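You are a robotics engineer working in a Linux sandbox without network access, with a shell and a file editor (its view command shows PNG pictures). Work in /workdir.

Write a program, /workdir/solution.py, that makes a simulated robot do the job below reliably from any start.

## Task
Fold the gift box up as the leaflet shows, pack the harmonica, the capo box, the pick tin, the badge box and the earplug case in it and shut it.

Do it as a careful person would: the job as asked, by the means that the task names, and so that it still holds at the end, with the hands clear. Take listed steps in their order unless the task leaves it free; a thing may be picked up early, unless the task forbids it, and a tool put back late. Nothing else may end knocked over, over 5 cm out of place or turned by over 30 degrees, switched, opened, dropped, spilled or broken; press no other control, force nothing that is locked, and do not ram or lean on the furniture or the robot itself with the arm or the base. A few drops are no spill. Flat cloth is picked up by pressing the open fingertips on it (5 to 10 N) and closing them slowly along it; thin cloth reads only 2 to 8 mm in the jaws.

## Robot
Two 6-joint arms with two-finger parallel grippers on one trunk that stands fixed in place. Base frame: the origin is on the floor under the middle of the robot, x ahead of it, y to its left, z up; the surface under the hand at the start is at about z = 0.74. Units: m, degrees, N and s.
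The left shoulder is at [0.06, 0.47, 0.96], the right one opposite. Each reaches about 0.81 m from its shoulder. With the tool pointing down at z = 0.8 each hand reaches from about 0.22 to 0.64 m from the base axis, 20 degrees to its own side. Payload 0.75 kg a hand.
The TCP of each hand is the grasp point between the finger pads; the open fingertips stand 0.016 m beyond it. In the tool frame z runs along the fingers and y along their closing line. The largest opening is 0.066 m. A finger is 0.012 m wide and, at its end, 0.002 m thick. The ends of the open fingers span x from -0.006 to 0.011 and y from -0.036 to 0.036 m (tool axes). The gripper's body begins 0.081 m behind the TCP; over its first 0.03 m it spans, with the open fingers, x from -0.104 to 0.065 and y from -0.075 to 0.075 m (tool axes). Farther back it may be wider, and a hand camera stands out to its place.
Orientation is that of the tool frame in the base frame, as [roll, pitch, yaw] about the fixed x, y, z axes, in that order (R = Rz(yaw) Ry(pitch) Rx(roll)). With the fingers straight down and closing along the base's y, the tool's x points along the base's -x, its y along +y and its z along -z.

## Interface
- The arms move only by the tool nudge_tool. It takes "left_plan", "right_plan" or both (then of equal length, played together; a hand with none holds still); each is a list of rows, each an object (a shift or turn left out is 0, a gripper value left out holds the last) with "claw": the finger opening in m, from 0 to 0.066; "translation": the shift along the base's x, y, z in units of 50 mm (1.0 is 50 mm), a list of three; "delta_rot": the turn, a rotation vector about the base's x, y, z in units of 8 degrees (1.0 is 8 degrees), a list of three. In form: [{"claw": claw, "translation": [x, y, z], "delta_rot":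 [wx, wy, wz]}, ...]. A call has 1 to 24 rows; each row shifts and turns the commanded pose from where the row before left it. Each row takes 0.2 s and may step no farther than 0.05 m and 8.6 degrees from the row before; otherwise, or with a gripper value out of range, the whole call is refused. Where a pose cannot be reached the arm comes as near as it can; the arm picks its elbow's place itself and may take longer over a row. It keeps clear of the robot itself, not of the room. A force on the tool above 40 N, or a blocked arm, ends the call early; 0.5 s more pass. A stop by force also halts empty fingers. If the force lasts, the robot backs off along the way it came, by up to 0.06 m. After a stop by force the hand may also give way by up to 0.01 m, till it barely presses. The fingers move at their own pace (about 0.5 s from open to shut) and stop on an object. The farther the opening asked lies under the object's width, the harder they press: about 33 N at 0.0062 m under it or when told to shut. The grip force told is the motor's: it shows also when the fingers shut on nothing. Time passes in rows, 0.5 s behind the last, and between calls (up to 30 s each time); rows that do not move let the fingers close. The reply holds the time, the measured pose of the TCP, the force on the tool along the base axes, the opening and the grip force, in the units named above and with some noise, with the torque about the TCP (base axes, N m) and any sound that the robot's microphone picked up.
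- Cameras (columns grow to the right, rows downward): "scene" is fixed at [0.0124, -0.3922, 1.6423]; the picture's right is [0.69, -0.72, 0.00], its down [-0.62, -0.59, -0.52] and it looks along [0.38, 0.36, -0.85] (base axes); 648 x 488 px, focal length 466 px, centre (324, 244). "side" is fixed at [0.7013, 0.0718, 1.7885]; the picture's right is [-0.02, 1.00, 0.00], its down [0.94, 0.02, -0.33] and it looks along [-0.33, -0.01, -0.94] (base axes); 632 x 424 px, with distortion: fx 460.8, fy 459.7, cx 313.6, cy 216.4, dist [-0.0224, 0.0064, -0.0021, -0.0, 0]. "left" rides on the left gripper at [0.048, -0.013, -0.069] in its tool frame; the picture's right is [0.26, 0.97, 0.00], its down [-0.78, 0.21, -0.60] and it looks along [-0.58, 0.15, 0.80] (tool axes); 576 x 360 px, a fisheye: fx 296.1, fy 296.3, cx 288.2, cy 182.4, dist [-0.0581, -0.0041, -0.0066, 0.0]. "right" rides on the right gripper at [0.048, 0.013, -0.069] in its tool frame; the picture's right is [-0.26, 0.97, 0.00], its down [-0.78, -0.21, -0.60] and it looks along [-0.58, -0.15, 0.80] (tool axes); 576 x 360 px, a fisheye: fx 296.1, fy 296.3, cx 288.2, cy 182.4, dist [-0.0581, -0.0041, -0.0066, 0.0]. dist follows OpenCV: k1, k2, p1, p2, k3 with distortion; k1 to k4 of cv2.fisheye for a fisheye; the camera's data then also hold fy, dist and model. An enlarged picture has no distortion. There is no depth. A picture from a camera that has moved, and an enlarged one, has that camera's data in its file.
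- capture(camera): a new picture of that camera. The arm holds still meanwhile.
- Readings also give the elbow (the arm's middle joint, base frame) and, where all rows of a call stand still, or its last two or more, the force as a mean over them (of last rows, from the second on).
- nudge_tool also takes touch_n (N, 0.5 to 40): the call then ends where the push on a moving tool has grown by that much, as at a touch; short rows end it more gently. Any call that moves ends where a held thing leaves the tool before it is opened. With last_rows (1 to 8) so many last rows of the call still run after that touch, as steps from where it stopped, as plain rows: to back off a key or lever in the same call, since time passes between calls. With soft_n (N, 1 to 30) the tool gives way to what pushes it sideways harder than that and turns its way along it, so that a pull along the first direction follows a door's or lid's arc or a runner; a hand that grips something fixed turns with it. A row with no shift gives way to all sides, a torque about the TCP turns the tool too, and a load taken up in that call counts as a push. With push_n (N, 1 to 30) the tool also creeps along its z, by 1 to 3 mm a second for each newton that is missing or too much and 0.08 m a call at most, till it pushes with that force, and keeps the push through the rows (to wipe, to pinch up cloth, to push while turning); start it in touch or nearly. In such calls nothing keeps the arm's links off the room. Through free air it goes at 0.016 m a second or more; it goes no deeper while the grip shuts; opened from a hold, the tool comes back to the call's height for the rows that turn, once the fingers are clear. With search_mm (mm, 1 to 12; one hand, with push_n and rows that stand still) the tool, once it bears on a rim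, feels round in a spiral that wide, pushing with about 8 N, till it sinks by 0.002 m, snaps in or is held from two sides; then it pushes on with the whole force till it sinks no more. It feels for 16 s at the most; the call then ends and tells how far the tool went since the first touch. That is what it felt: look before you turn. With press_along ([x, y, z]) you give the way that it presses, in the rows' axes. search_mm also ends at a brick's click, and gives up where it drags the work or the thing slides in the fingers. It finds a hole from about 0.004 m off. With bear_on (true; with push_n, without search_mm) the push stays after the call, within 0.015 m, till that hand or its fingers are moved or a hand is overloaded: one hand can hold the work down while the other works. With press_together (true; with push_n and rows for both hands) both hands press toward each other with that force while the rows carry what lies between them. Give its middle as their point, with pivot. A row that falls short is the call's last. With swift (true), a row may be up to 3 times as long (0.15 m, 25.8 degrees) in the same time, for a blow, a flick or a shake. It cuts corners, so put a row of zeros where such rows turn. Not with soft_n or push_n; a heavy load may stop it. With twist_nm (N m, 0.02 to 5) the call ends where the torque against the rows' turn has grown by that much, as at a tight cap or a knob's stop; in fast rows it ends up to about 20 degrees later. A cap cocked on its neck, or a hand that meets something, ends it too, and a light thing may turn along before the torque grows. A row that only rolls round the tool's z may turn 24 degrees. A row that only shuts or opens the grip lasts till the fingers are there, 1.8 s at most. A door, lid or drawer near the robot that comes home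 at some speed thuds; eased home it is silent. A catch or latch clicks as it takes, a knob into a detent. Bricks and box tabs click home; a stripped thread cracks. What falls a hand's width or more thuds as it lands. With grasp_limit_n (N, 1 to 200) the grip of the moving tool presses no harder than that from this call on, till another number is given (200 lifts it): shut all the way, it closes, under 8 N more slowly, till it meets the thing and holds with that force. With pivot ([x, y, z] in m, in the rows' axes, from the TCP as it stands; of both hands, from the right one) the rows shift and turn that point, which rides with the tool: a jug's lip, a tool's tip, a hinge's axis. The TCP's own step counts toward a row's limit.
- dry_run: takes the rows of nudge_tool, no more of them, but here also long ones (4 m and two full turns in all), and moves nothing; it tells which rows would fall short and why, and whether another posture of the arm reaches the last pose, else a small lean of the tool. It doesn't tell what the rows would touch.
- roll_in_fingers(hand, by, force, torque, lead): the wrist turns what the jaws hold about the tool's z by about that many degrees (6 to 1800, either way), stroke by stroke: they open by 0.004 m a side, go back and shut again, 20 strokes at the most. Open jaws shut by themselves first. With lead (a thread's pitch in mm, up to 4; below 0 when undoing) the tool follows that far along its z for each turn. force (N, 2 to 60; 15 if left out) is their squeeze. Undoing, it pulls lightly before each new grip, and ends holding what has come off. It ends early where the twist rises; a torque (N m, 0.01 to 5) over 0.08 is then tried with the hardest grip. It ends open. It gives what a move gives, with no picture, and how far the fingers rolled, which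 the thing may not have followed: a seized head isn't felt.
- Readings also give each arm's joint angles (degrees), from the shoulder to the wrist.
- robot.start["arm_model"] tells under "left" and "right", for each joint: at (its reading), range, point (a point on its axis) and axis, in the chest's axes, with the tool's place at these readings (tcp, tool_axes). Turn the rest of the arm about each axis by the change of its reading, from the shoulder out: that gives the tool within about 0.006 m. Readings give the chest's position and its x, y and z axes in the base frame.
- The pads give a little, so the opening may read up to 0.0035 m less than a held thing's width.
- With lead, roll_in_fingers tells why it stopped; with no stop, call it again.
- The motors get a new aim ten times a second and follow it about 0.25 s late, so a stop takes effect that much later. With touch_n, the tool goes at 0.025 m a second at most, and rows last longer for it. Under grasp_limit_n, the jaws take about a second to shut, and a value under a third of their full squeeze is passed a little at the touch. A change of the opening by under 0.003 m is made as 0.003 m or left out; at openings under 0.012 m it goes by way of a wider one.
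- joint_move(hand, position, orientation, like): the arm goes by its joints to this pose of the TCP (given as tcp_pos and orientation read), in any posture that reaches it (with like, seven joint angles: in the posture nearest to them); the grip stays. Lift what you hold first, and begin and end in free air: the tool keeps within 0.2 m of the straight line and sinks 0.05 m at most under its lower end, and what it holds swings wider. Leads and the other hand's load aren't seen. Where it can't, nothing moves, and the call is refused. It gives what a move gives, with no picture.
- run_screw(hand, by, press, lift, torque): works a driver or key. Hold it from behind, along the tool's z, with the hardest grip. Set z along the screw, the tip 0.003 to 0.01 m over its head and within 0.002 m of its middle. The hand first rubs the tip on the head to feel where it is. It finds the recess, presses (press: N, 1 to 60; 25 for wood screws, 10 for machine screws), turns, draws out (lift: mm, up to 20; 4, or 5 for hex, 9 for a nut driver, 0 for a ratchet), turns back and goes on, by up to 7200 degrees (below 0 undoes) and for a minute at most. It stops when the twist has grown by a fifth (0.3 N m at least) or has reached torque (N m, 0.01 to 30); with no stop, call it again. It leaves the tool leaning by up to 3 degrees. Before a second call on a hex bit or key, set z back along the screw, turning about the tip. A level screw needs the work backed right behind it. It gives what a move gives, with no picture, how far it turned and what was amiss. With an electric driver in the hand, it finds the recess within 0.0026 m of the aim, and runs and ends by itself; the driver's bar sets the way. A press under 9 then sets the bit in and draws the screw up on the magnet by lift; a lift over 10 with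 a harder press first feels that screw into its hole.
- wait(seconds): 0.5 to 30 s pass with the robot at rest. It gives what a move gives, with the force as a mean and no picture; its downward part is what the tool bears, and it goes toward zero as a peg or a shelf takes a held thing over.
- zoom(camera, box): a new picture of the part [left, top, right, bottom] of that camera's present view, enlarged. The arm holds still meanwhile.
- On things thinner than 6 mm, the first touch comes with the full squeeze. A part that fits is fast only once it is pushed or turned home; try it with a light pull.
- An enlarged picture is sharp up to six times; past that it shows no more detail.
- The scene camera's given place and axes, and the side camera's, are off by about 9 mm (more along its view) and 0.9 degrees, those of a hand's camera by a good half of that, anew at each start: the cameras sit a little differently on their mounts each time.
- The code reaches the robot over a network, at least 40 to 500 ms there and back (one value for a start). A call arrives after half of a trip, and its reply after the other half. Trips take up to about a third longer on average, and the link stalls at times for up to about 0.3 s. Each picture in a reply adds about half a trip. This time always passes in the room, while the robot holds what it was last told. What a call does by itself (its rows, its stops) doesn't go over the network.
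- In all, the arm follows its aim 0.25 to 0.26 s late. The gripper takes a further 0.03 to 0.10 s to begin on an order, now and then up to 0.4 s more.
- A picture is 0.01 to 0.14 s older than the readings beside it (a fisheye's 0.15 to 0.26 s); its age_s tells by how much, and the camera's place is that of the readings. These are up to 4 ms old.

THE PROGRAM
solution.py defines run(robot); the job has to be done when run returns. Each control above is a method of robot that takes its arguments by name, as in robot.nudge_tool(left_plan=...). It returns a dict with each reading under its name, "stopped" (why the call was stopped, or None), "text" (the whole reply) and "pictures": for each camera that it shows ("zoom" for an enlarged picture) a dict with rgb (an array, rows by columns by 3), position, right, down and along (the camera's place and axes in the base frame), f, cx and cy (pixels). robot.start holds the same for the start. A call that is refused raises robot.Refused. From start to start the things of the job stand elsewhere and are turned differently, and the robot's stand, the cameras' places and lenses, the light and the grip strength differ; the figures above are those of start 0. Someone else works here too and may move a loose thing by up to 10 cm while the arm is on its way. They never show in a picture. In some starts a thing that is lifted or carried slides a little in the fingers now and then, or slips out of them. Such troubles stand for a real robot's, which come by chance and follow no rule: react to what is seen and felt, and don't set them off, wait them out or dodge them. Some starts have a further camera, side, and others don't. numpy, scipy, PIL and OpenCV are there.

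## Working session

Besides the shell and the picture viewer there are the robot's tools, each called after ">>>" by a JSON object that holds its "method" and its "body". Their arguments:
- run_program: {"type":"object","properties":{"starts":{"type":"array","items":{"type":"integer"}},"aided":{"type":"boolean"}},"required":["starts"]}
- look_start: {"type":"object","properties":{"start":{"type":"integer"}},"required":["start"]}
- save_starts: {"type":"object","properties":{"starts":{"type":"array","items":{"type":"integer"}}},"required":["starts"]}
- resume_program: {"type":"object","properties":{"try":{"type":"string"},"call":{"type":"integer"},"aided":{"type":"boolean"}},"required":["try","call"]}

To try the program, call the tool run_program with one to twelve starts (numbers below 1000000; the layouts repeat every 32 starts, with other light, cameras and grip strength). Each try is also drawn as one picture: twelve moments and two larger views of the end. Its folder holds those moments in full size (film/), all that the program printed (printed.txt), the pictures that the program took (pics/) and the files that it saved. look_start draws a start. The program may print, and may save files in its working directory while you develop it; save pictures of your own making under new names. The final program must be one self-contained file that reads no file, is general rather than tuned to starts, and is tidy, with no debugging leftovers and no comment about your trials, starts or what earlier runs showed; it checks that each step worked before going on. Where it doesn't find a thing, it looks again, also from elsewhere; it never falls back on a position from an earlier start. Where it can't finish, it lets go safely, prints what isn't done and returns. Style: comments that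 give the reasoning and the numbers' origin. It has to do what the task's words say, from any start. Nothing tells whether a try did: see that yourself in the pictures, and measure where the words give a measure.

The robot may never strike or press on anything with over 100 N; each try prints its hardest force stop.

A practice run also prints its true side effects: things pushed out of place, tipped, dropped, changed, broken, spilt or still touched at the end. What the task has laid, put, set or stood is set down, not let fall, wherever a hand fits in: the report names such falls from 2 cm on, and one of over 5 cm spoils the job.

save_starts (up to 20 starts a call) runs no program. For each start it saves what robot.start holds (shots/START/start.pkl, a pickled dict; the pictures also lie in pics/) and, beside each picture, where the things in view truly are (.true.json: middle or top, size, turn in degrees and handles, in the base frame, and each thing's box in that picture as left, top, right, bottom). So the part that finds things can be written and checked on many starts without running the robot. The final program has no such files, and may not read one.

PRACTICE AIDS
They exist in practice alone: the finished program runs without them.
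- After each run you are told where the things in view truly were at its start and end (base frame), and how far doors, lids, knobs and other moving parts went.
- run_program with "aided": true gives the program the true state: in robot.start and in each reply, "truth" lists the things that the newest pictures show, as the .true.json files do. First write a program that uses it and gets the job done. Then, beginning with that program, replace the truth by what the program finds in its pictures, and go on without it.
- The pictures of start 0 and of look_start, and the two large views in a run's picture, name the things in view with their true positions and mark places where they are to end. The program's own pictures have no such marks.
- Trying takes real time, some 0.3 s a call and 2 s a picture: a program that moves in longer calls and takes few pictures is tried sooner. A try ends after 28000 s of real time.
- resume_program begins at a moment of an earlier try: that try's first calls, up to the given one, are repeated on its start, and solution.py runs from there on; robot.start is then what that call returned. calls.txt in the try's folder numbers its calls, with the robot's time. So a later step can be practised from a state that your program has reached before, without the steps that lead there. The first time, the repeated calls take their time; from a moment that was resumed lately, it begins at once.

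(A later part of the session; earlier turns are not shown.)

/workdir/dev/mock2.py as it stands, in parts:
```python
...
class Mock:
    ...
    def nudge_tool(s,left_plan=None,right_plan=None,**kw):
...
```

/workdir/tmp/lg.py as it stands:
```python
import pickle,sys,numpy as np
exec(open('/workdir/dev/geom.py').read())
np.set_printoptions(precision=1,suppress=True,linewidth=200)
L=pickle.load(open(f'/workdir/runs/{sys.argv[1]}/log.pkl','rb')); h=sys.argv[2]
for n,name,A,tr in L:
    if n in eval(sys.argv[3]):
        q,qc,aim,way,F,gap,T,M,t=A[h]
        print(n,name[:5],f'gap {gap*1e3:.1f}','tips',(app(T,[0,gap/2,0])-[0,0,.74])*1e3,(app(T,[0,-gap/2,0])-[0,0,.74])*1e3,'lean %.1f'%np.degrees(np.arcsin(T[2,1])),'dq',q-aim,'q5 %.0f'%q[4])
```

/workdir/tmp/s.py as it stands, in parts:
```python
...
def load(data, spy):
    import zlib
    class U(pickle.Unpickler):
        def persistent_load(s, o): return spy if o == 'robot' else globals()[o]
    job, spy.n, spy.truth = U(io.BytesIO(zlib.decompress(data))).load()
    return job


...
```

```bash
cd /workdir && cat src/c_blank.py src/d_things.py
```

```text
# ------------------------------------------------------------------------------------------------- the box's model

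def mirrored(outline):
    return [(-x, y) for x, y in outline[::-1]]


def symmetric(outline):
    return outline + mirrored(outline)


# The flat blank as measured in enlarged pictures (mm). The card is 3 mm thick and bends about its middle layer.
# name: the panel that it hangs on, a point of its crease, the axis about which it folds up, its outline
CARD = 3
SIDE_WALL = [(96.5, -74), (149.6, -74), (149.6, 74), (96.5, 74)]
BACK_EAR = [(100, 73.3), (147.8, 73.3), (147.8, 113.6), (137.7, 133.3), (100, 133.3)]
FRONT_EAR = [(x, -y) for x, y in BACK_EAR[::-1]]
WING = [(91.8, 136.5), (94, 136.6), (101, 138.3), (110, 143.8), (119.3, 154), (128, 167.5), (137.2, 185.4),
        (137.2, 248.6), (91.8, 266.9)]
TAB = [(37.6, -191.3), (68.6, -191.3), (71.3, -188.2), (35, -188.2)]
PANELS = {
    'floor': (None, None, None, symmetric([(96.5, -76.5), (96.5, 76.5)])),
    'far side': ('floor', (96.5, 0), (0, -1), SIDE_WALL),
    'near side': ('floor', (-96.5, 0), (0, 1), mirrored(SIDE_WALL)),
    'far front ear': ('far side', (0, -73.3), (-1, 0), FRONT_EAR),
    'near front ear': ('near side', (0, -73.3), (-1, 0), mirrored(FRONT_EAR)),
    'far back ear': ('far side', (0, 73.3), (1, 0), BACK_EAR),
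    'near back ear': ('near side', (0, 73.3), (1, 0), mirrored(BACK_EAR)),
    'front': ('floor', (0, -76.5), (-1, 0), symmetric([(98.2, -131), (98.2, -76.5)])),
    'top': ('front', (0, -129.5), (-1, 0), symmetric([(94, -136.4), (94, -129.5)])),
    'inner': ('top', (0, -136.4), (-1, 0), symmetric([(90.7, -188.2), (94, -136.4)])),
    'far tab': ('inner', (0, 0), (1, 0), TAB),
    'near tab': ('inner', (0, 0), (1, 0), mirrored(TAB)),
    'back': ('floor', (0, 76.5), (1, 0), symmetric([(96.7, 76.5), (96.7, 130.3)])),
    'lid': ('back', (0, 129.6), (1, 0), symmetric([(93, 129.6), (93, 273.6)])),
    'far wing': ('lid', (91.8, 0), (0, -1), WING),
    'near wing': ('lid', (-91.8, 0), (0, 1), mirrored(WING)),
    'flap': ('lid', (0, 272.7), (1, 0), symmetric([(87.5, 272.7), (75.7, 318)])),
}
OUTLINES = {name: np.array(panel[3]) / 1e3 for name, panel in PANELS.items()}
NEAR, FAR = -1, 1
WHICH = {NEAR: 'near ', FAR: 'far '}


def prism(outline):
    """A panel's bounding planes (normal, offset), and points every 4 mm along its rim with their outward normals."""
    edges = np.roll(outline, -1, 0) - outline
    lengths = np.linalg.norm(edges, axis=1)
    normals = np.c_[edges[:, 1], -edges[:, 0], 0 * lengths] / lengths[:, None]
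    planes = np.r_[np.c_[normals, (normals[:, :2] * outline).sum(1)], [[0, 0, 1, CARD / 1e3], [0, 0, -1, 0]]]
    rim = [np.r_[corner + edge * t / length, 0, normal]
           for corner, edge, length, normal in zip(outline, edges, lengths, normals) if length > 0.006
           for t in np.linspace(0.002, length - 0.002, max(2, int(length / 0.004)))]
    return planes, np.array(rim)


PRISMS = {name: prism(outline) for name, outline in OUTLINES.items()}


class Box:
    """The box's pose T and the angle of each crease (0 is flat). T is a mirror image if the lid lies to the right."""

    def __init__(self, T=np.eye(4), angle=None):
        self.T, self.angle = T, {**dict.fromkeys(PANELS, 0.0), **(angle or {})}

    @staticmethod
    def lying(x, y, yaw):
        T = on_table(x, y, yaw)
        return Box(T @ np.diag([np.sign(T[0, 0]), 1, 1, 1]))

    def changed(self, shift=(0, 0, 0), angle=None):
        """The box slid by x and y (mm) and turned on the table, with some creases at other angles."""
        T = pose([shift[0] / 1e3, shift[1] / 1e3, 0]) @ about(self.T[:3, 3], UP * shift[2]) @ self.T
        return Box(T, {**self.angle, **(angle or {})})

    def frames(self):
        """For each panel, the pose that takes its points in the flat blank to where they are now."""
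        frames = {None: self.T}
        for name, (parent, point, axis, _) in PANELS.items():
            frames[name] = frames[parent]
            if self.angle[name]:
                frames[name] = frames[name] @ about(np.r_[point, CARD / 2] / 1e3, np.r_[axis, 0] * self.angle[name])
        del frames[None]
        return frames

    def place(self, panels, points):
        frames = np.array(list(self.frames().values()))[panels]
        return np.einsum('nij,nj->ni', frames[:, :3, :3], points) + frames[:, :3, 3]

    def outlines(self):
        return [apply(frame, np.c_[OUTLINES[name], 0 * OUTLINES[name][:, 0]]) for name, frame in self.frames().items()]

    def relief(self):
        """A map of how high the card reaches within 24 mm of each cell."""
        heights = np.zeros(CELLS.shape[:2], 'f')
        for name, frame in self.frames().items():
            rim = apply(frame, PRISMS[name][1][:, :3])
            points = np.concatenate(np.linspace(rim, rim.mean(0), 8))
            np.maximum.at(heights, cells(points), points[:, 2])
        return cv2.dilate(heights, cv2.getStructuringElement(cv2.MORPH_ELLIPSE, (25, 25)))

    def clearance(self, points):
        """About how far the nearest of the points is from the card."""
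        return min((apply(inverse(frame), points) @ PRISMS[name][0][:, :3].T - PRISMS[name][0][:, 3]).max(1).min()
                   for name, frame in self.frames().items())

    def covers(self, eye, rays):
        """Which of the rays from the eye meet the card."""
        met = np.zeros(len(rays), bool)
        for name, frame in self.frames().items():
            planes = PRISMS[name][0]
            normals = planes[:, :3] @ frame[:3, :3].T
            slope = rays @ normals.T + 1e-12
            distance = (planes[:, 3] - normals @ (eye - frame[:3, 3])) / slope
            met |= np.where(slope < 0, distance, 0).max(1) < np.where(slope > 0, distance, 9).min(1)
        return met

    def silhouette(self, picture, T):
        """Points of the silhouette as seen from T: their panel, place in the flat blank, pixel and outward normal."""
        parts = []
        for i, (name, frame) in enumerate(self.frames().items()):
            rim, eye = PRISMS[name][1], apply(inverse(frame), T[:3, 3])
            edge_seen = ((eye - rim[:, :3]) * rim[:, 3:]).sum(1) > 0
            for z, outward, face_seen in ((CARD / 1e3, UP, eye[2] > CARD / 1e3), (0, -UP, eye[2] < 0)):
                flat, normal = np.split(rim[edge_seen != face_seen] + [0, 0, z, 0, 0, 0], 2, axis=1)
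                parts.append((np.full(len(flat), i), flat, apply(frame, flat),
                              np.cross(UP, normal) @ frame[:3, :3].T, (normal + outward) @ frame[:3, :3].T))
        panels, flat, points, along, outward = map(np.concatenate, zip(*parts))
        pixels = picture.project(points, T)
        normals = edge_normals(picture.project(points + along * 1e-4, T) - pixels,
                               picture.project(points + outward * 1e-4, T) - pixels)
        ok = (pixels > 3).all(1) & (pixels < np.array(picture.rgb.shape[1::-1]) - 4).all(1)
        ok &= (points - T[:3, 3]) @ T[:3, 2] > 0.02
        for beyond in (1, 5):
            ok[ok] = ~self.covers(T[:3, 3], picture.rays(pixels[ok] + normals[ok] * beyond, T))
        return panels[ok], flat[ok], pixels[ok], normals[ok]

    def agreement(self, picture, T):
        """The pixels where card is both expected and seen, less those where it is expected and table is seen."""
        if 'evidence' not in picture.colour:
            picture.colour['evidence'] = card_evidence(picture)[::2, ::2]
        mask = np.zeros(picture.colour['evidence'].shape, np.uint8)
        for name, frame in self.frames().items():
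            for z in (0, CARD / 1e3):
                rim = apply(frame, PRISMS[name][1][:, :3] + UP * z)
                cv2.fillPoly(mask, [np.round(picture.project(rim, T) * 8).astype('i')], 1, shift=4)
        return float(picture.colour['evidence'][mask > 0].sum())


def card_evidence(picture):
    return (picture.colour['card'] * 1.0 - picture.colour['wood']).astype('f')


def edge_normals(along, outward):
    normals = along[:, ::-1] * [1, -1] / (np.linalg.norm(along, axis=1, keepdims=True) + 1e-12)
    return normals * np.sign((outward * normals).sum(1))[:, None]


def across(pixels, normals, reach):
    """Half-pixel steps along the normals, and the pixels there."""
    steps = np.arange(-reach, reach + 0.1, 0.5)
    return steps, pixels[:, None] + steps[:, None] * normals[:, None]


def strongest(rise, steps):
    """Where each row of brightness rises peaks, and whether the peak stands out of the grain (4 grey levels)."""
    k, rows = np.clip(rise.argmax(1), 1, rise.shape[1] - 2), np.arange(len(rise))
    a, b, c = rise[rows, k - 1], rise[rows, k], rise[rows, k + 1]
    offset = steps[k] + np.clip((a - c) / np.minimum(a - 2 * b + c, -1e-6) / 4, -0.25, 0.25)
    return offset[:, None], (b >= a) & (b >= c) & (b > 4)


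def card_edges(picture, pixels, normals, reach):
    """The nearby points where red card gives way to something light; the green channel shows that step best."""
    r, g, b = picture.smooth.transpose(2, 0, 1)
    steps, spots = across(pixels, normals, reach + 5)
    green = picture.sample(g, spots)
    red = picture.sample((g < 0.55 * r) & (b < 0.65 * r) & (r > 35) & ~picture.colour['orange'], spots) > 0.5
    light = picture.sample((g > 0.64 * r) & (g > 0.45 * np.percentile(g, 90)), spots) > 0.5
    rise = (green[:, 11:-9] - green[:, 9:-11]) * (red[:, :-20] | red[:, 4:-16]) * light[:, 16:-4]
    offset, ok = strongest(rise, steps[10:-10])
    return pixels + offset * normals, ok


def find_blank(pictures):
    """The flat blank's rough pose from all the pictures together, and the quality of the match (1 at best)."""
    total = sum(from_above(picture, card_evidence(picture)) for picture in pictures)
    seen = sum(from_above(picture, abs(card_evidence(picture))) for picture in pictures)
    evidence, outlines = (total / (seen + 0.1)).astype('f'), list(OUTLINES.values())
    yaw = best_match(evidence, outlines, range(0, 360, 6), rim=12)[3]
    quality, *place = best_match(evidence, outlines, yaw + np.arange(-4, 5), rim=12)
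    return Box.lying(*place), quality


def fit_box(box, picture, names, anchor):
    """Slides the box and turns the named creases till the model lies on the picture. The first, wide search goes by
    the red area, the second by its edges. Gives the box and the share of the edge points that fit."""
    def changed(start, x):
        return start.changed(x[:3], {name: start.angle[name] + d for name, d in zip(names, x[3:])})

    def coarse(x):  # the penalty keeps what the picture does not show at its expected value
        return changed(box, x).agreement(picture, picture.T) - 2 * (abs(x) * ([1, 1, 2] + [0.3] * len(names))).sum()

    start = changed(box, climb(coarse, np.zeros(3 + len(names)), [12, 12, 4] + [24] * len(names))[0])

    def eye(x):
        return picture.T @ pose(x[-6:-3] / 1e3, turn(x[-3:]))

    def misfit(x):
        e = ((picture.project(changed(start, x).place(panels, flat), eye(x)) - found) * normals).sum(1)
        e /= max(reach / 6, 0.7)
        return np.r_[np.sign(e) * np.sqrt(np.log1p(e * e)), x / spread]

    # The calibrated camera may still be out by some 0.7 mm and 0.25 degrees.
    spread = np.r_[8, 8, 3, [12] * len(names), [0.7] * 3, [0.25] * 3]
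    x = np.zeros(len(spread))
    for reach in (16, 10, 6, 3):
        panels, flat, pixels, normals = changed(start, x).silhouette(picture, eye(x))
        found, ok = card_edges(picture, pixels, normals, reach) if len(pixels) else (pixels, np.zeros(0, bool))
        if ok.sum() < 25:
            return box, 0.0
        panels, flat, found, normals = panels[ok], flat[ok], found[ok], normals[ok]
        result = least_squares(misfit, x, xtol=1e-4, ftol=1e-4, x_scale=spread)
        x = result.x
    # What the fit blamed on the camera holds for the fingers too, so the box is told as it lies from them.
    slip = apply(picture.T @ inverse(eye(x)), anchor) - anchor
    return changed(start, x).changed([*slip[:2] * 1e3, 0]), (abs(result.fun[:-len(x)]) < 1.25).mean()


# ------------------------------------------------------------------------------------------------------- calibration

def camera_from_blank(picture, box):
    """The camera's pose as the flat blank's outline tells it, the point that it was turned about and the covariance."""
    hub = apply(picture.T, [0, 0, 0.1])

    def eye(x):
        return pose(x[:3]) @ about(hub, x[3:]) @ picture.T

    def misfit(x):
        return np.r_[((picture.project(points, eye(x)) - found) * normals).sum(1) / max(reach / 6, 0.5),
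                     x[:3] / 0.03, x[3:] / 7]

    x = np.zeros(6)
    x[[0, 1, 5]] = climb(lambda v: box.agreement(picture, eye(np.r_[v[:2], 0, 0, 0, v[2]])) - 500 * abs(v[:2]).sum(),
                         np.zeros(3), [0.016, 0.016, 3])[0]
    for reach in (40, 28, 16, 8, 4, 3):
        panels, flat, pixels, normals = box.silhouette(picture, eye(x))
        found, ok = card_edges(picture, pixels, normals, reach) if len(pixels) else (pixels, np.zeros(0, bool))
        if ok.sum() < 50:
            return None
        points, found, normals = box.place(panels, flat)[ok], found[ok], normals[ok]
        result = least_squares(misfit, x, loss='cauchy', x_scale=[1e-3] * 3 + [0.3] * 3, xtol=1e-4)
        x = result.x
    if (abs(result.fun[:-6]) < 1.4).mean() < 0.8:
        return None
    return eye(x), hub, np.linalg.inv(result.jac.T @ result.jac)


def camera_from_fingers(pictures, gap, guess):
    """The camera's pose as seen from the fingertips, from the outline of the dark fingers in the pictures' mean."""
    points, along, inside = [], [], []
    for side in (1, -1):
        for a, b, count in (((1, 1, 1), (1, 25, 1), 16), ((0, 0, 1), (0, 0, -1), 12), ((0, 1, -1), (0, 30, -1), 16)):
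            a, b = (finger_point(side, outer, back, gap * 1e3 - 0.4, edge) / 1e3 for outer, back, edge in (a, b))
            points += list(np.linspace(a, b, count) if count == 16 else np.linspace(a, b, count + 2)[1:-1])
            along += [(b - a) * 0.01] * count
            inside += [[0, side * (gap / 2 + 0.003), -0.012]] * count
    points, picture = np.array(points), pictures[0]
    bright = np.mean([p.smooth[..., 0] for p in pictures], 0)

    def eye(x):
        return pose(x[:3]) @ about(guess[:3, 3], x[3:]) @ guess

    def misfit(x):  # the camera is told better in angle than in place, so the angle is kept stiff at first
        return np.r_[((picture.project(points, eye(x)) - found) * normals).sum(1)[ok] / max(reach / 6, 0.5),
                     x[:3] / 0.01, x[3:] / (0.5 if reach < 10 else 0.05)]

    x = np.zeros(6)
    for reach in (35, 25, 15, 8, 4, 3):
        pixels = picture.project(points, eye(x))
        normals = edge_normals(picture.project(points + along, eye(x)) - pixels,
                               pixels - picture.project(inside, eye(x)))
        steps, spots = across(pixels, normals, reach + 1)
        profile = picture.sample(bright, spots)
        offset, ok = strongest(profile[:, 2:] - profile[:, :-2], steps[1:-1])
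        found = pixels + offset * normals
        result = least_squares(misfit, x, loss='cauchy', x_scale=[1e-3] * 3 + [0.3] * 3)
        x = result.x
    return eye(x), (abs(result.fun[:-6]) < 1.5).sum() / len(points)


def calibrate(shots, box, mounts):
    """Finds the blank's pose, the joints' zero errors and the cameras' mounts that explain all the shots at once.
    A shot is the hand, its joint readings and what camera_from_blank gave; `mounts` are the mounts as told."""
    def unpack(x):
        T = pose(UP * x[2] / 1e3) @ box.changed(x[[0, 1, 3]]).T
        return T, {hand: (np.r_[v[:5], 0], pose(v[5:8] / 1e3) @ mounts[hand] @ pose(R=turn(v[8:])))
                   for hand, v in zip(mounts, x[4:].reshape(-1, 11))}

    def misfit(x):
        T, arms = unpack(x)
        rows = []
        for (hand, q, camera, hub, _), weight in zip(shots, weights):
            error = box.T @ inverse(T) @ forward(hand, q + arms[hand][0]) @ arms[hand][1] @ inverse(camera)
            rows += list(weight @ np.r_[apply(error, hub) - hub, turn_vector(error[:3, :3])])
        return np.r_[rows, x / spread] / 2

    # Play in the joints adds some 0.5 mm and 0.12 degrees to each shot's own uncertainty.
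    weights = [np.linalg.cholesky(np.linalg.inv(shot[4] + np.diag([0.0005] * 3 + [0.12] * 3) ** 2)).T for shot in shots]
    spread = np.r_[20, 20, 1, 3, np.tile([3] * 5 + [12] * 3 + [3] * 3, len(mounts))]
    return unpack(least_squares(misfit, np.zeros(len(spread)), loss='soft_l1').x)


# ----------------------------------------------------------------------------------------------- the things to pack

# name: length, width and height in mm; the colours that it shows; those of its print and glare, which decide nothing
THINGS = {
    'harmonica': ((102, 27, 20), ('pale', 'brass'), ('yellow',)),
    'capo box': ((82, 36, 20), ('green',), ('pale',)),
    'pick tin': ((56, 40, 18), ('yellow',), ('pale', 'brass')),
    'badge box': ((72, 34, 18), ('blue',), ('pale',)),
    'earplug case': ((42, 42, 20), ('orange',), ('pale', 'brass')),
}


class Thing:
    """One of the things, lying at x, y with its length along yaw. The size (mm) tells which face is down."""

    def __init__(self, name, x, y, yaw, size=None, floor=0.0):
        self.name, self.size, self.floor = name, np.array(THINGS[name][0] if size is None else size), floor
        self.T = pose(UP * floor) @ on_table(x, y, yaw)
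        self.xy, self.yaw = np.array([x, y]), yaw
        self.round = name == 'earplug case' and self.size[0] == self.size[1]

    def moved(self, x, y, yaw):
        return Thing(self.name, x, y, yaw, self.size, self.floor)

    def footprint(self, margin=0):
        """Its outline in its own axes."""
        corners = np.array(cos_sin(np.arange(0, 360, 20))).T if self.round else [(1, 1), (-1, 1), (-1, -1), (1, -1)]
        return np.array(corners) * (self.size[:2] / 2 + margin) / 1e3

    def corners(self, margin=0):
        outline = self.footprint(margin)
        return apply(self.T, [[x, y, z] for z in (0, self.size[2] / 1e3) for x, y in outline])

    def outline(self, margin=0):
        return self.corners(margin)[:len(self.footprint())]

    def clearance(self, points):
        x, y, z = abs(apply(inverse(self.T), points)).T
        beyond = [np.hypot(x, y) - self.size[0] / 2e3] if self.round else [x - self.size[0] / 2e3, y - self.size[1] / 2e3]
        return np.max([*beyond, z - self.size[2] / 1e3], 0).min()


def likeness(picture, name):
    """+1 where the picture has the thing's colours, -1 where it has others, 0 where it is dark (fingers, print)."""
    _, own, neutral = THINGS[name]
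    colour = picture.colour
    layer = np.where(sum(colour[c] for c in ('wood', 'card', 'green', 'blue', 'yellow', 'orange', 'pale')), -1.0, 0.0)
    layer[sum(colour[c] for c in neutral) > 0] = 0
    layer[sum(colour[c] for c in own) > 0] = 1
    # Pale patches far longer than any of the things are the leaflet, the floor or a wall.
    count, patches, stats, _ = cv2.connectedComponentsWithStats(
        cv2.morphologyEx(colour['pale'].astype(np.uint8), cv2.MORPH_OPEN, np.ones((3, 3), np.uint8)))
    for i in 1 + np.flatnonzero(stats[1:count, cv2.CC_STAT_AREA] > 150):
        rays = picture.rays(np.argwhere(patches == i)[::7, ::-1])
        spots = rays[:, :2] * (picture.T[2, 3] - TABLE - 0.02) / np.maximum(-rays[:, 2:], 0.1)
        if np.ptp(spots, axis=0).max() > 0.16:
            layer[patches == i] = -1
    return layer.astype('f')


def fit_thing(picture, thing, layer):
    """Slides and turns the thing till its silhouette covers its colours; also gives how well it does (1 at best)."""
    def silhouette(x, margin=0):
        hull = cv2.convexHull(picture.project(thing.moved(*x).corners(margin)).astype('f'))
        return cv2.fillConvexPoly(np.zeros(layer.shape, np.uint8), np.round(hull * 16).astype('i'), 1, shift=4)

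    def score(x):
        inside = silhouette(x)
        return cv2.mean(layer, inside)[0] - cv2.mean(layer, silhouette(x, 7) - inside)[0]

    x, best = climb(score, [*thing.xy, thing.yaw], [0.006, 0.006, 8])
    pixels = picture.project(thing.moved(*x).corners())
    whole = (pixels > 0).all() and (pixels < layer.shape[::-1]).all()
    return thing.moved(*x), best / 2 * whole


def find_thing(picture, name, region, floor=0.0, tumbled=False):
    """The best match for a thing within a region of the table's map, and its quality. A thing that has fallen may
    lie on its side."""
    length, width, height = THINGS[name][0]
    layer = likeness(picture, name)
    fits = []
    for size in [(length, width, height), (length, height, width)][:1 + tumbled]:
        thing = Thing(name, 0, 0, 0, size, floor)
        evidence = np.where(region, from_above(picture, layer, floor + size[2] / 2e3), -1).astype('f')
        _, *x = best_match(evidence, [thing.footprint(2)], [0] if thing.round else range(0, 180, 12), rim=4)
        fits.append(fit_thing(picture, thing.moved(*x), layer))
    return max(fits, key=lambda fit: fit[1])
```

```bash
cd /workdir && ls runs/071_start38 | head -20; grep -n -E "^ *(243|244|245|246)\b" runs/071_start38/calls.txt | cut -c1-600; cat dev/hook.py; cat lg.py; cat runs/071_start38/printed.txt
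```

```text
calls.txt
film
film.png
log.pkl
pics
printed.txt
solution.py
states.pkl
243:243 433.7 s nudge_tool
244:244 438.4 s nudge_tool
245:245 439.5 s nudge_tool
246:246 440.5 s nudge_tool


# ================================================================================================ development hook
import pickle, io, sys, traceback
np.set_printoptions(precision=1, suppress=True, linewidth=200)
RESUME = None
QUIET = False


class Spy:
    def __init__(s, robot):
        s.robot, s.start, s.Refused, s.n, s.truth, s.log, s.said = robot, robot.start, robot.Refused, 0, {}, [], {}
        s.note(robot.start)

    def note(s, r):
        for t in r.get('truth', []):
            s.truth[t['name']] = dict(t, n=s.n)

    def __getattr__(s, name):
        def call(**kw):
            r = getattr(s.robot, name)(**kw)
            s.n += 1
            s.note(r)
            odd = [l[:330 if 'reach' in l else 60] for l in r['text'].split('\n') if l and not l.startswith(('left_', 'right_', 'time', 'chest', 'taken', 'left joints', 'right joints')) and 'times; it has' not in l and 'stops so far' not in l]
            if odd:
                print(s.n, '!!', odd)
            f, stack = sys._getframe(1), []
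            while f:
                if f.f_code.co_name not in ('call', 'play', 'move', 'wrapped', '<lambda>', 'attempt'):
                    stack.append(f'{f.f_code.co_name}:{f.f_lineno}')
                if f.f_code.co_name == 'run': break
                f = f.f_back
            s.log.append(dict(n=s.n, name=name, stack=stack[:-1], time=r.get('time'), text=odd, truth=r.get('truth'), F={h: r.get(h + '_contact_force') for h in SIDE}))
            return r
        return call


def dump(job):
    class P(pickle.Pickler):
        def persistent_id(s, o):
            if o is job.robot: return 'robot'
            if isinstance(o, type) and globals().get(o.__name__) is o and o.__name__ in ('Job', 'Arm', 'Box', 'Thing'): return o.__name__
    f = io.BytesIO(); P(f).dump((job, job.robot.n, job.robot.truth)); import zlib; return zlib.compress(f.getvalue(), 1)


def load(data, spy):
    import zlib
    class U(pickle.Unpickler):
        def persistent_load(s, o): return spy if o == 'robot' else globals()[o]
    job, spy.n, spy.truth = U(io.BytesIO(zlib.decompress(data))).load()
    return job


def true_angles(spy, fresh=True):
    swap = {'left': 'near', 'right': 'far'}
    if abs(spy.truth.get('gift box', {}).get('yaw', 0)) > 90: swap = {'left': 'far', 'right': 'near'}
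    out = {}
    for n, t in spy.truth.items():
        if 'now' in t and (t['n'] == spy.n or not fresh):
            w = [swap.get(x, x) for x in n[9:].split() if x != 'wall']
            out[' '.join(x for x in w if x != 'lid' or len(w) == 1)] = t['now']
    return out


def spy_on():
    call0, fit0, find0 = Rig.call, fit_box, find_thing

    def call(self, name, **kw):
        try:
            return call0(self, name, **kw)
        finally:
            L = self.robot.log
            if L and 'arms' not in L[-1] and getattr(self, 'box', None):
                L[-1]['arms'] = {h: dict(at=self.local(a.now()[:3, 3]), err=(a.now() - a.goal())[:3, 3] * 1e3, gap=a.gap, force=a.force, q=a.q, T=a.now(), cam=forward(h, a.q + a.zero) @ a.camera) for h, a in self.arms.items()}
                L[-1]['box'] = (self.box.T, dict(self.box.angle)); L[-1]['hands'] = [k[:-5] for k in kw if k.endswith('_plan')]; L[-1]['angles'] = true_angles(self.robot)
    Rig.call = call

    def fit(box, picture, names, anchor):
        b, share = fit0(box, picture, names, anchor); t = SPY.truth.get('gift box'); A = true_angles(SPY, False)
        off = '' if not t else f"off {(b.T[:2, 3] - t['centre'][:2]) * 1e3} {(heading(b.T[:, 1]) - 90 - t['yaw'] + 180) % 360 - 180:.1f}"
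        SPY.log[-1]['fit'] = f"fit {share:.2f} moved {(b.T - box.T)[:2, 3] * 1e3} {off} " + ' '.join(f"{n}:{b.angle[n]:.0f}" + (f'({A[n]:.0f})' if n in A else '') for n in names)
        if share <= 0.6: print(SPY.n, SPY.log[-1]['fit'])
        return b, share

    def find(picture, name, *a, **k):
        thing, q = find0(picture, name, *a, **k); t = SPY.truth.get(name)
        off = '' if not t else f"off {(thing.xy - t['centre'][:2]) * 1e3} {(thing.yaw - t['yaw'] + 90) % 180 - 90:.0f}"
        SPY.log[-1]['fit'] = SPY.log[-1].get('fit', '') + f" | {name} {q:.2f} " + (f"{thing.xy * 1e3} {off}" if q > 0.3 else '')
        return thing, q
    globals().update(fit_box=fit, find_thing=find)


def run(robot):
    global SPY
    SPY = spy = Spy(robot); spy_on(); states = {}
    if RESUME:
        saved = pickle.load(open(f'/workdir/runs/{RESUME[0]}/states.pkl', 'rb')); first = RESUME[1]
        job = load(saved[first][1], spy)
        if type(robot).__name__ == 'Mock': robot.adopt(job)
    else:
        job, first = Job(spy), 0
    if type(robot).__name__ == 'Mock': robot.job = job
    try:
        for i, (what, step) in enumerate(job.steps()):
            if first <= i < (RESUME[2] if RESUME and len(RESUME) > 2 else globals().get('LAST', 99)):
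                states[i] = (spy.n, dump(job)); QUIET or print(f'[{i}@{spy.n}]', end=' ')
                step()
        states[i + 1] = (spy.n, dump(job))
        print('DONE', spy.n)
    except Trouble as e:
        print('TROUBLE', what, spy.n, e)
    except Exception:
        print(traceback.format_exc()[-900:])
    finally:
        pickle.dump(states, open('states.pkl', 'wb')); pickle.dump(spy.log, open('log.pkl', 'wb'))
"""lg.py RUN [a b] : with no range, the fits and odd replies; with a range, every call"""
import sys,glob,pickle,numpy as np
np.set_printoptions(precision=0,suppress=True,linewidth=200)
d=glob.glob("/workdir/runs/%03d_start%s"%(int(sys.argv[1].split(":")[0]),(sys.argv[1].split(":")+["*"])[1]))[0]; L=pickle.load(open(d+'/log.pkl','rb')); print(d,L[0]['n'],L[-1]['n'])
args=[a for a in sys.argv[2:] if a.isdigit()]; fits='f' in sys.argv[2:] or not args
a,b=map(int,args) if args else (0,9999); said={}; hands=[]; last=None; pos={}
I=lambda v:' '.join(f'{x:.0f}' for x in v)
for r in L:
    hands=r.get('hands') or hands; T={t['name']:t for t in r['truth'] or []}; st=[s.split(':')[0] for s in r['stack']]
    if not a<=r['n']<=b: continue
    st=[s for s in st if s not in('line','action','view','capture','look','bent','locate','<genexpr>','<setcomp>')]
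    if fits:
        if 'fit' in r or r['text']: print(r['n'],'/'.join(st[:2][::-1]),r.get('fit','').replace('. ',' ').replace('  ',' '),*r['text'])
        continue
    ch={k:v for k,v in r.get('angles',{}).items() if abs(v-said.get(k,0))>1.9}; said.update(ch); mv=''
    for k,t in T.items():
        if 'centre' in t and 'now' not in t and 'yaw' in t:
            p=np.r_[np.array(t['centre'])*1e3,t['yaw'],t.get('tilt',0)]
            if k not in pos or abs(p-pos[k]).max()>2.5:
                if k in pos or k=='gift box': mv+=f' <{k[:4]} {I(p)}>'
                pos[k]=p
    print(r['n'],'/'.join(st[:2][::-1]),*[f"{h[0]}[{I(r['arms'][h]['at'])}] e[{I(r['arms'][h]['err'])}] g{r['arms'][h]['gap']:.0f}" for h in hands if 'arms' in r and r['name']=='nudge_tool'],' '.join(f'{k}:{v:.0f}' for k,v in ch.items())+mv,r.get('fit',''),*r['text'])
[0@0] [1@56] [2@96] slide the box: not done yet
near side 2.5 2.3; far side 3.1 3.1; inner 3.1 3.2; 245 !! ['stopped in row 2 (right hand): the force on the tool passed ']
raise the inner: stopped in row 2 (right hand): the force on the tool passed its limit at 120 N (the readings are from after the stop); the commanded pose is now the measured one
raise the inner: not done yet
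inner 2.6 2.8; raise the inner: not done yet
raise the inner: not done yet
slide the box: not done yet
[3@418] [4@443] 477 !! ['stopped in row 2 (right hand): the held thing left the tool;']
499 !! ['heard: click, click']
[5@505] [6@538] near wing 2.1 2.1; far wing 2.7 2.8; flap 2.8 3.0; [7@740] [8@786] 800 fit 0.00 moved [0. 0.] off [-0.4  4.1] 0.4 
[9@810] [10@835] [11@862] [12@884] [13@906] DONE 956
```

```bash
cd /workdir && cat > tmp/det.py <<'E'
import sys,glob,pickle,numpy as np
np.set_printoptions(precision=1,suppress=True,linewidth=200)
d=glob.glob("/workdir/runs/%03d_start%s"%(int(sys.argv[1].split(":")[0]),sys.argv[1].split(":")[1]))[0]; L=pickle.load(open(d+'/log.pkl','rb'))
a,b=int(sys.argv[2]),int(sys.argv[3])
for r in L:
    if a<=r['n']<=b:
        print(r['n'],r['name'],r['time'],r['stack'][:4])
        for h,A in r.get('arms',{}).items():
            if h in r['hands']: print('   ',h,A['at'],'gap',A['gap'],'cmdF',A['force'],'F',r['F'][h],'q',A['q'],'\n       axes z',A['T'][:3,2].round(2).tolist(),'pos',(A['T'][:3,3]*1e3))
        T={t['name']:t for t in r['truth'] or []}
        if 'gift box' in T: print('    box',np.array(T['gift box']['centre'])*1e3,T['gift box'].get('yaw'),T['gift box'].get('tilt'),{k:v for k,v in r['angles'].items() if abs(v)>1})
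E
python3 tmp/det.py 71:38 237 249; ls runs/071_start38/film; ls runs/071_start38/pics | wc -l
```

```text
237 nudge_tool 421.8 ['line:463', 'land:1186', 'action:1222', 'crease:1234']
    right [   0.8 -161.3   11.6] gap 66.0 cmdF [0. 0. 0.] F [-4.5, -4.6, 5.2] q [ 41.5  27.6 113.4  -2.5  40.9  42.5] 
       axes z [0.0, -0.01, -1.0] pos [ 342.6 -219.3  751. ]
    box [343. -62. 742.] -2.0 0 {'near side': 58.4, 'far side': 56.4}
238 nudge_tool 423.0 ['line:463', 'land:1188', 'action:1222', 'crease:1234']
    right [   0.9 -162.6    5.4] gap 65.8 cmdF [0. 0. 0.] F [-9.4, -7.0, 10.9] q [ 41.5  28.5 113.4  -2.8  40.2  42.2] 
       axes z [0.0, -0.02, -1.0] pos [ 342.7 -220.5  744.8]
    box [343. -62. 742.] -2.0 0 {'near side': 58.4, 'far side': 56.4}
239 nudge_tool 424.4 ['push:467', 'land:1189', 'action:1222', 'crease:1234']
    right [   2.1 -161.7    5.2] gap 65.8 cmdF [ -0.  -0. -15.] F [-0.8, 0.2, 20.0] q [ 41.5  28.5 113.4  -3.   39.7  42.3] 
       axes z [0.01, -0.01, -1.0] pos [ 343.9 -219.7  744.7]
    box [343. -61. 742.] -1.0 0 {'near side': 58.4, 'far side': 56.4}
240 nudge_tool 425.9 ['line:463', 'lean_to:1176', 'land:1194', 'action:1222']
    right [   2.5 -161.7    5.3] gap 66.0 cmdF [-0. -0. -8.] F [3.7, 2.6, 29.5] q [ 38.2  26.7 117.4   7.5  33.4  30.3] 
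       axes z [0.01, 0.12, -0.99] pos [ 344.3 -219.7  744.8]
    box [343. -61. 742.] -1.0 0 {'near side': 58.4, 'far side': 56.4}
241 nudge_tool 427.3 ['line:463', 'lean_to:1176', 'land:1199', 'action:1222']
    right [   2.2 -161.8    3.2] gap 65.19999999999999 cmdF [ -0.  -0. -15.] F [-5.9, -5.1, 13.7] q [ 40.   27.9 115.4   1.5  36.3  37.3] 
       axes z [0.01, 0.05, -1.0] pos [ 344.  -219.8  742.7]
    box [343. -61. 742.] -1.0 0 {'near side': 58.4, 'far side': 56.4}
242 nudge_tool 432.9 ['claw:479', 'strokes:1205', 'action:1223', 'crease:1234']
    right [   1.5 -160.5    3.3] gap 57.4 cmdF [ -0.  -0. -15.] F [-3.8, -1.5, 13.0] q [ 40.1  28.1 115.    1.6  36.9  37.7] 
       axes z [0.0, 0.05, -1.0] pos [ 343.3 -218.5  742.7]
    box [343. -63. 742.] -2.0 0 {'near side': 58.4, 'far side': 56.4}
243 nudge_tool 433.7 ['line:463', 'lean_to:1176', 'strokes:1206', 'action:1223']
    right [   1.6 -160.5    3.4] gap 57.2 cmdF [ -0.  -0. -15.] F [-10.0, -8.4, 17.4] q [ 40.1  28.2 114.6   1.5  37.5  37.8] 
       axes z [-0.0, 0.04, -1.0] pos [ 343.4 -218.5  742.8]
    box [343. -63. 742.] -2.0 0 {'near side': 58.4, 'far side': 56.4}
244 nudge_tool 438.4 ['line:463', 'lean_to:1176', 'strokes:1208', 'action:1223']
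    right [   1.2 -156.2   18.3] gap 55.9 cmdF [ -0.  -0. -15.] F [-9.4, -14.1, 17.6] q [ 50.9  40.8  91.9 -19.1  73.4  60.3] 
       axes z [-0.02, -0.48, -0.88] pos [ 343.2 -214.2  757.8]
    box [343. -63. 742.] -2.0 0 {'near side': 58.4, 'top': 19.0, 'inner': 14.8, 'far side': 56.4}
245 nudge_tool 439.5 ['strokes:1215', 'action:1223', 'crease:1234', 'raise_sides:1766']
    right [  -6.4 -150.2   19.1] gap 58.3 cmdF [0. 0. 0.] F [-2.1, -2.5, 2.8] q [ 51.9  40.9  91.5 -18.1  74.1  59.8] 
       axes z [-0.03, -0.48, -0.88] pos [ 335.7 -208.   758.6]
    box [295. -51. 748.] 12.0 3 {'back': -3.5, 'near side': 79.5, 'top': 3.1, 'far side': 54.8}
246 nudge_tool 440.5 ['push:467', 'back_off:985', 'crease:1234', 'raise_sides:1766']
    right [  -6.4 -150.3   19.4] gap 58.4 cmdF [0. 0. 0.] F [4.4, 5.7, 1.6] q [ 51.9  40.9  91.5 -18.   74.1  59.6] 
       axes z [-0.03, -0.48, -0.88] pos [ 335.7 -208.1  758.8]
    box [295. -51. 748.] 12.0 3 {'back': -3.5, 'near side': 79.5, 'top': 3.1, 'far side': 54.8}
247 nudge_tool 441.6 ['claw:479', 'back_off:985', 'crease:1234', 'raise_sides:1766']
    right [  -5.4 -150.7   20.8] gap 65.0 cmdF [0. 0. 0.] F [3.1, 4.7, 4.0] q [ 51.7  40.7  91.4 -18.1  74.3  59.4] 
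       axes z [-0.03, -0.48, -0.88] pos [ 336.7 -208.5  760.2]
    box [297. -48. 747.] 11.0 2 {'back': -2.5, 'near side': 76.7, 'top': 2.6, 'far side': 54.8}
248 nudge_tool 442.7 ['line:463', 'draw_back:980', 'back_off:985', 'crease:1234']
    right [  -6.6 -141.4   38.3] gap 66.0 cmdF [0. 0. 0.] F [-1.7, -4.0, -8.5] q [ 52.4  39.5  89.5 -17.3  77.4  58.9] 
       axes z [-0.03, -0.48, -0.88] pos [ 335.7 -199.2  777.7]
    box [307. -48. 742.] 8.0 0 {'near side': 64.0, 'top': 2.6, 'far side': 54.8}
249 nudge_tool 443.9 ['line:463', 'draw_back:980', 'back_off:985', 'crease:1234']
    right [  -4.5 -130.6   59.1] gap 66.0 cmdF [0. 0. 0.] F [-1.7, -2.0, -8.9] q [ 53.1  38.5  86.5 -17.1  81.2  58.7] 
       axes z [-0.03, -0.47, -0.88] pos [ 338.1 -188.4  798.6]
    box [307. -48. 742.] 8.0 0 {'near side': 64.0, 'top': 2.6, 'far side': 54.8}
00_0s.png
01_54s.png
02_101s.png
03_178s.png
04_286s.png
05_442s.png
06_647s.png
07_825s.png
08_1019s.png
09_1324s.png
10_1635s.png
11_1993s.png
166
```

```bash
cd /workdir && grep -r -o -E "[a-z ]*: stopped in row [0-9]+ \((left|right) hand\): the force on the tool passed its limit at [0-9]+ N" runs/*/printed.txt | sed -E 's/stopped in row.*at //' | awk '{print}' | tail -50; ls runs | wc -l; ls runs | tail -30
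```

```text
runs/060_start23/printed.txt:set the near side upright: 40 N
runs/061_start23/printed.txt:raise the far side: 40 N
runs/067_start0/printed.txt:raise the near side: 40 N
runs/067_start0/printed.txt:raise the near side: 40 N
runs/067_start20/printed.txt:lock the front wall: 40 N
runs/068_start20/printed.txt:lock the front wall: 40 N
runs/068_start20/printed.txt:lock the front wall: 50 N
runs/068_start20/printed.txt:lock the front wall: 71 N
runs/068_start20/printed.txt:lock the front wall: 41 N
runs/070_start16/printed.txt:raise the far side: 40 N
runs/070_start16/printed.txt:lock the front wall: 40 N
runs/070_start2/printed.txt:raise the near side: 40 N
runs/070_start2/printed.txt:lock the front wall: 40 N
runs/070_start26/printed.txt:raise the far side: 40 N
runs/070_start26/printed.txt:raise the inner: 48 N
runs/070_start26/printed.txt:raise the inner: 48 N
runs/070_start26/printed.txt:lock the front wall: 40 N
runs/070_start30/printed.txt:stand the near side up: 40 N
runs/071_start38/printed.txt:raise the inner: 120 N
runs/071_start42/printed.txt:raise the near side: 40 N
92
065_start23
066_start0
066_start1
067_start0
067_start1
067_start2
067_start20
068_start0
068_start20
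069_start20
070_start0
070_start1
070_start16
070_start2
070_start20
070_start26
070_start3
070_start30
071_start3
071_start30
071_start36
071_start37
071_start38
071_start39
071_start40
071_start41
071_start42
071_start43
071_start44
071_start45
```

View /workdir/runs/071_start38/film/05_442s.png

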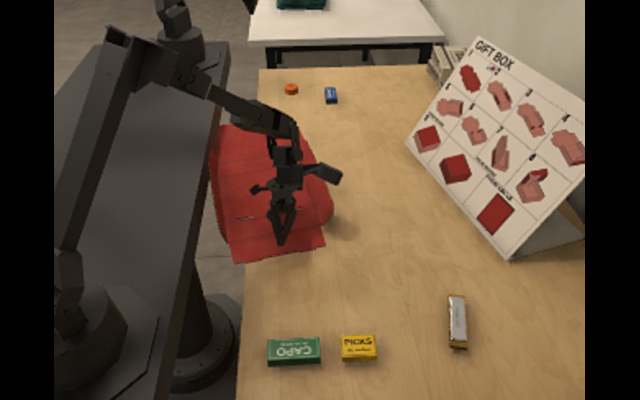

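```bash
cd /workdir && cat > dev/inner.py <<'E'
import sys,glob,pickle,re
for run in sys.argv[1:]:
  for d in sorted(glob.glob(f'/workdir/runs/{int(run):03d}_*')):
    try: L=pickle.load(open(d+'/log.pkl','rb'))
    except Exception: continue
    out=[];on=False;A={}
    for r in L:
        st=[s.split(':')[0] for s in r['stack']]
        A.update(r.get('angles',{}))
        if 'crease' in st and 'raise_sides' in st and 'arms' in r and r['hands']:
            a=r['arms'][r['hands'][0]]
            if a['at'][1]<-140 and a['at'][2]<40:
                if 'claw' in st and 'strokes' in st: out.append(f" |{a['gap']:.1f}")
                elif 'strokes' in st and a['at'][2]>10 and 'lean_to' in st: out.append(f">{a['gap']:.0f}(t{A.get('top',0):.0f} i{A.get('inner',0):.0f} f{A.get('front',0):.0f})")
                if r['text']: out.append('!!')
            elif 'raised' in st and out and out[-1]!='\n     ': out.append(f"  => t{A.get('top',0):.0f} i{A.get('inner',0):.0f}"); out.append('\n     ')
    print(d[-12:],''.join(out).rstrip())
E
python3 dev/inner.py 70 71
cat > solution.py <<'E'
import numpy as np
def show(r,tag):
    T={t['name']:t for t in r.get('truth',[])}
    b=T.get('gift box',{})
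    print(tag,r['right_tcp_pos'],r['right_finger_gap'],r['right_contact_force'],b.get('centre'),b.get('yaw'),{k[9:]:t['now'] for k,t in T.items() if 'now' in t and ('top' in k or 'inner' in k)},r.get('stopped'))
def run(robot):
    show(robot.start,'start')
    show(robot.nudge_tool(right_plan=[{'claw':0.0589,'translation':[0,0,0.1]}]*2),'same')
E
```

```text
s/070_start0  |56.1>55(t18 i15 f-0) |41.2>38(t1 i-0 f-1) |41.5>36(t1 i-0 f-1) |40.9>37(t1 i0 f-1) |55.2>54(t17 i17 f-0) |55.2>53(t16 i32 f-0) |53.6>51(t15 i44 f-0) |46.8>46(t8 i53 f-0) |49.0>45(t10 i62 f-0)
s/070_start1  |55.0>54(t12 i21 f-0) |55.0>53(t12 i38 f-0) |48.8>47(t4 i53 f-0) |44.9>43(t3 i65 f-0)
/070_start16  |53.6>53(t11 i22 f-0) |51.7>50(t8 i40 f-0) |48.3>47(t5 i53 f-0) |45.2>44(t3 i62 f-0)
s/070_start2  |54.0>53(t11 i22 f-0) |54.9>53(t12 i38 f-0) |53.1>50(t10 i51 f-0)!! |51.9>46(t8 i62 f-0) |42.9>40(t2 i73 f-0)!!
/070_start20  |55.9>54(t16 i18 f-0) |53.1>51(t12 i34 f-0) |49.0>48(t8 i47 f-0) |46.5>45(t7 i57 f-0) |48.2>44(t8 i66 f-0)!!
/070_start26 !!!! |56.7>56(t19 i15 f-0) |55.4>40(t3 i-1 f-0) |55.6>54(t20 i25 f-0)!!!! |54.6>52(t17 i38 f-0) |51.2>48(t14 i53 f-0) |46.5>41(t12 i68 f-0) |42.1>36(t18 i72 f-0)
s/070_start3  |55.1>54(t13 i20 f-0) |54.8>52(t11 i37 f-0) |50.3>48(t6 i52 f-0) |45.5>44(t4 i62 f-0)
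/070_start30  |57.1>55(t18 i15 f-0) |55.4>39(t2 i-1 f-0) |58.5>39(t5 i1 f-0) |58.1>53(t28 i20 f-0) |53.8>53(t27 i27 f-0) |52.6>51(t27 i35 f-0) |50.6>49(t22 i39 f-0) |50.0>47(t23 i47 f-0)!!
s/071_start3  |54.0>53(t11 i22 f-0) |54.8>53(t12 i37 f-0) |53.6>51(t9 i49 f-0) |51.1>48(t8 i57 f-0)  => t0 i26
      |48.1>45(t6 i66 f-0)  => t0 i28
      |46.6>41(t3 i69 f-0)  => t0 i34
/071_start30  |55.8>54(t13 i20 f-0) |54.9>53(t12 i36 f-0) |54.2>52(t10 i47 f-0) |50.9>48(t7 i58 f-0)  => t0 i27
      |49.0>45(t6 i66 f-0)  => t0 i32
/071_start36  |56.6>55(t18 i15 f-0) |56.6>39(t3 i-1 f-0) |56.6>37(t3 i0 f-0) |56.6>54(t23 i24 f-0)  => t6 i6
      |56.6>53(t24 i31 f-0) |53.0>50(t20 i41 f-0) |50.3>47(t18 i50 f-0)  => t8 i22
/071_start37 
/071_start38  |57.4>56(t19 i15 f-0)!!  => t3 i0
      |57.8>56(t22 i15 f-0) |57.6>55(t31 i16 f-0) |56.2>54(t36 i16 f-0) |54.6>53(t41 i16 f-0)  => t17 i3
      |52.9>51(t47 i17 f-0) |51.0>49(t51 i17 f-0)  => t24 i5
      |49.0>46(t56 i18 f-0)  => t28 i6
/071_start39  |55.0>54(t13 i20 f-0) |55.0>53(t12 i36 f-0) |54.2>51(t10 i48 f-0) |50.8>47(t7 i59 f-0)  => t0 i28
      |48.1>44(t6 i69 f-0)  => t0 i34
/071_start40  |56.5>55(t18 i15 f-0) |56.3>38(t2 i-1 f-0) |55.5>38(t3 i1 f-0) |55.5>53(t16 i32 f-0)  => t3 i10
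      |56.0>51(t15 i42 f-0) |51.5>48(t13 i52 f-0) |48.8>44(t11 i63 f-0)  => t4 i31
/071_start41  |55.1>54(t13 i21 f-0) |55.1>53(t13 i35 f-0) |54.0>52(t10 i46 f-0) |51.5>49(t7 i57 f-0)  => t0 i26
      |48.2>45(t6 i66 f-0)  => t0 i31
/071_start42  |54.9>54(t13 i20 f-0) |54.9>53(t10 i37 f-0) |53.9>51(t8 i51 f-0) |49.7>46(t6 i63 f-0)  => t0 i29
      |45.8>42(t2 i71 f-0)  => t0 i35
/071_start43 
/071_start44  |55.5>54(t13 i20 f-0) |54.9>53(t11 i36 f-0) |54.1>52(t10 i48 f-0) |50.9>48(t8 i57 f-0)  => t0 i26
      |46.9>44(t6 i64 f-0)  => t0 i31
      |45.8>37(t10 i75 f-0)  => t1 i38
/071_start45  |55.1>54(t13 i20 f-0) |54.4>52(t11 i37 f-0) |53.6>51(t8 i49 f-0) |50.7>47(t6 i60 f-0)  => t0 i27
      |45.4>42(t4 i67 f-0)  => t0 i32
```

>>> {"method": "resume_program", "body": {"try": "071_start38", "call": 244, "aided": true}}

```text
start 38: the program ran to its end; ended at 440 s after 1 calls; force stops 0; side effects: gift box front is still touched; picture: runs/072_start38/film.png
truly, at the start (base frame, m): gift box middle [0.451, -0.048, 0.741], turned 21.0 degrees; harmonica middle [0.626, -0.407, 0.75], turned 75.0 degrees; gift box inside top [0.451, -0.046, 0.743], turned 21.0 degrees; capo box middle [0.347, -0.434, 0.75], turned -167.0 degrees; pick tin middle [0.377, -0.326, 0.749], turned 72.0 degrees; badge box middle [0.484, 0.384, 0.749], turned 90.0 degrees; earplug case middle [0.369, 0.432, 0.75], turned 124.0 degrees; gift box lid middle [0.38, 0.141, 0.741], turned to 0.0 degrees (shut 90.0, open 0.0); gift box back wall middle [0.415, 0.049, 0.741], turned to -0.0 degrees (shut 90.0, open 0.0); gift box left lid wing middle [0.274, 0.104, 0.741], turned to 0.0 degrees (shut 90.0, open 0.0); gift box left back ear middle [0.3, 0.005,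 0.741], turned to 0.0 degrees (shut 90.0, open 0.0); gift box left front ear middle [0.373, -0.187, 0.741], turned to -0.0 degrees (shut 90.0, open 0.0); gift box lid flap middle [0.347, 0.228, 0.741], turned to 0.0 degrees (shut 90.0, open 0.0); gift box left side middle [0.336, -0.091, 0.741], turned to 0.0 degrees (shut 90.0, open 0.0); gift box front wall middle [0.488, -0.144, 0.741], turned to -0.0 degrees (shut 90.0, open 0.0); gift box wall top middle [0.498, -0.172, 0.741], turned to -0.0 degrees (shut 90.0, open 0.0)
truly, at the end (base frame, m): gift box middle [0.343, -0.063, 0.742], turned -2.0 degrees; harmonica middle [0.626, -0.407, 0.75], turned 75.0 degrees; gift box inside top [0.344, -0.061, 0.743], turned -2.0 degrees; capo box middle [0.353, -0.445, 0.75], turned 180.0 degrees; pick tin middle [0.454, -0.444, 0.749], turned -1.0 degrees; badge box middle [0.484, 0.384, 0.749], turned 90.0 degrees; earplug case middle [0.369, 0.432, 0.75], turned 124.0 degrees; gift box inner wall middle [0.339, -0.226, 0.742], turned to -1.4 degrees (shut 90.0, open 0.0); gift box wall top middle [0.34, -0.196, 0.742], turned to 2.6 degrees (shut 90.0, open 0.0); gift box front wall middle [0.34, -0.166, 0.741], turned to -0.0 degrees (shut 90.0, open 0.0); gift box right front ear middle [0.452, -0.169, 0.764], turned to 0.0 degrees (shut 90.0, open 0.0); gift box left front ear middle [0.23, -0.162, 0.764], turned to 0.0 degrees (shut 90.0, open 0.0); gift box right side middle [0.455, -0.066, 0.764], turned to 56.4 degrees (shut 90.0, open 0.0); gift box left side middle [0.233, -0.06, 0.764], turned to 58.4 degrees (shut 90.0, open 0.0); gift box back wall middle [0.346, 0.04, 0.742], turned to -0.0 degrees (shut 90.0, open 0.0); gift box right back ear middle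 [0.458, 0.036, 0.764], turned to 0.1 degrees (shut 90.0, open 0.0)
truly, parts that move: gift box lid turns from 90 (shut) to 0 (open) degrees: 0 at the start, 0 to 0 on the way, 0 at the end; gift box back wall turns from 90 (shut) to 0 (open) degrees: -0 at the start, -0 to -0 on the way, -0 at the end; gift box left lid wing turns from 90 (shut) to 0 (open) degrees: 0 at the start, 0 to 0.1 on the way, 0.1 at the end; gift box left back ear turns from 90 (shut) to 0 (open) degrees: 0 at the start, 0 to 0 on the way, 0 at the end; gift box left front ear turns from 90 (shut) to 0 (open) degrees: -0 at the start, -0 to -0 on the way, 0 at the end; gift box lid flap turns from 90 (shut) to 0 (open) degrees: 0 at the start, 0 to 0 on the way, -0 at the end; gift box left side turns from 90 (shut) to 0 (open) degrees: 0 at the start, 0 to 111.7 on the way, 58.4 at the end; gift box front wall turns from 90 (shut) to 0 (open) degrees: -0 at the start, -0.1 to 0.1 on the way, -0 at the end
start [0.3491, -0.2131, 0.773] 0.0559 [-8.8, -13.5, 18.6] [0.343, -0.063, 0.742] -2.0 {'inner wall': 14.8, 'wall top': 19.0} None
same [0.3489, -0.2141, 0.774] 0.0584 [-0.9, -4.6, 5.0] [0.343, -0.063, 0.742] -2.0 {'inner wall': -1.4, 'wall top': 2.6} None
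```

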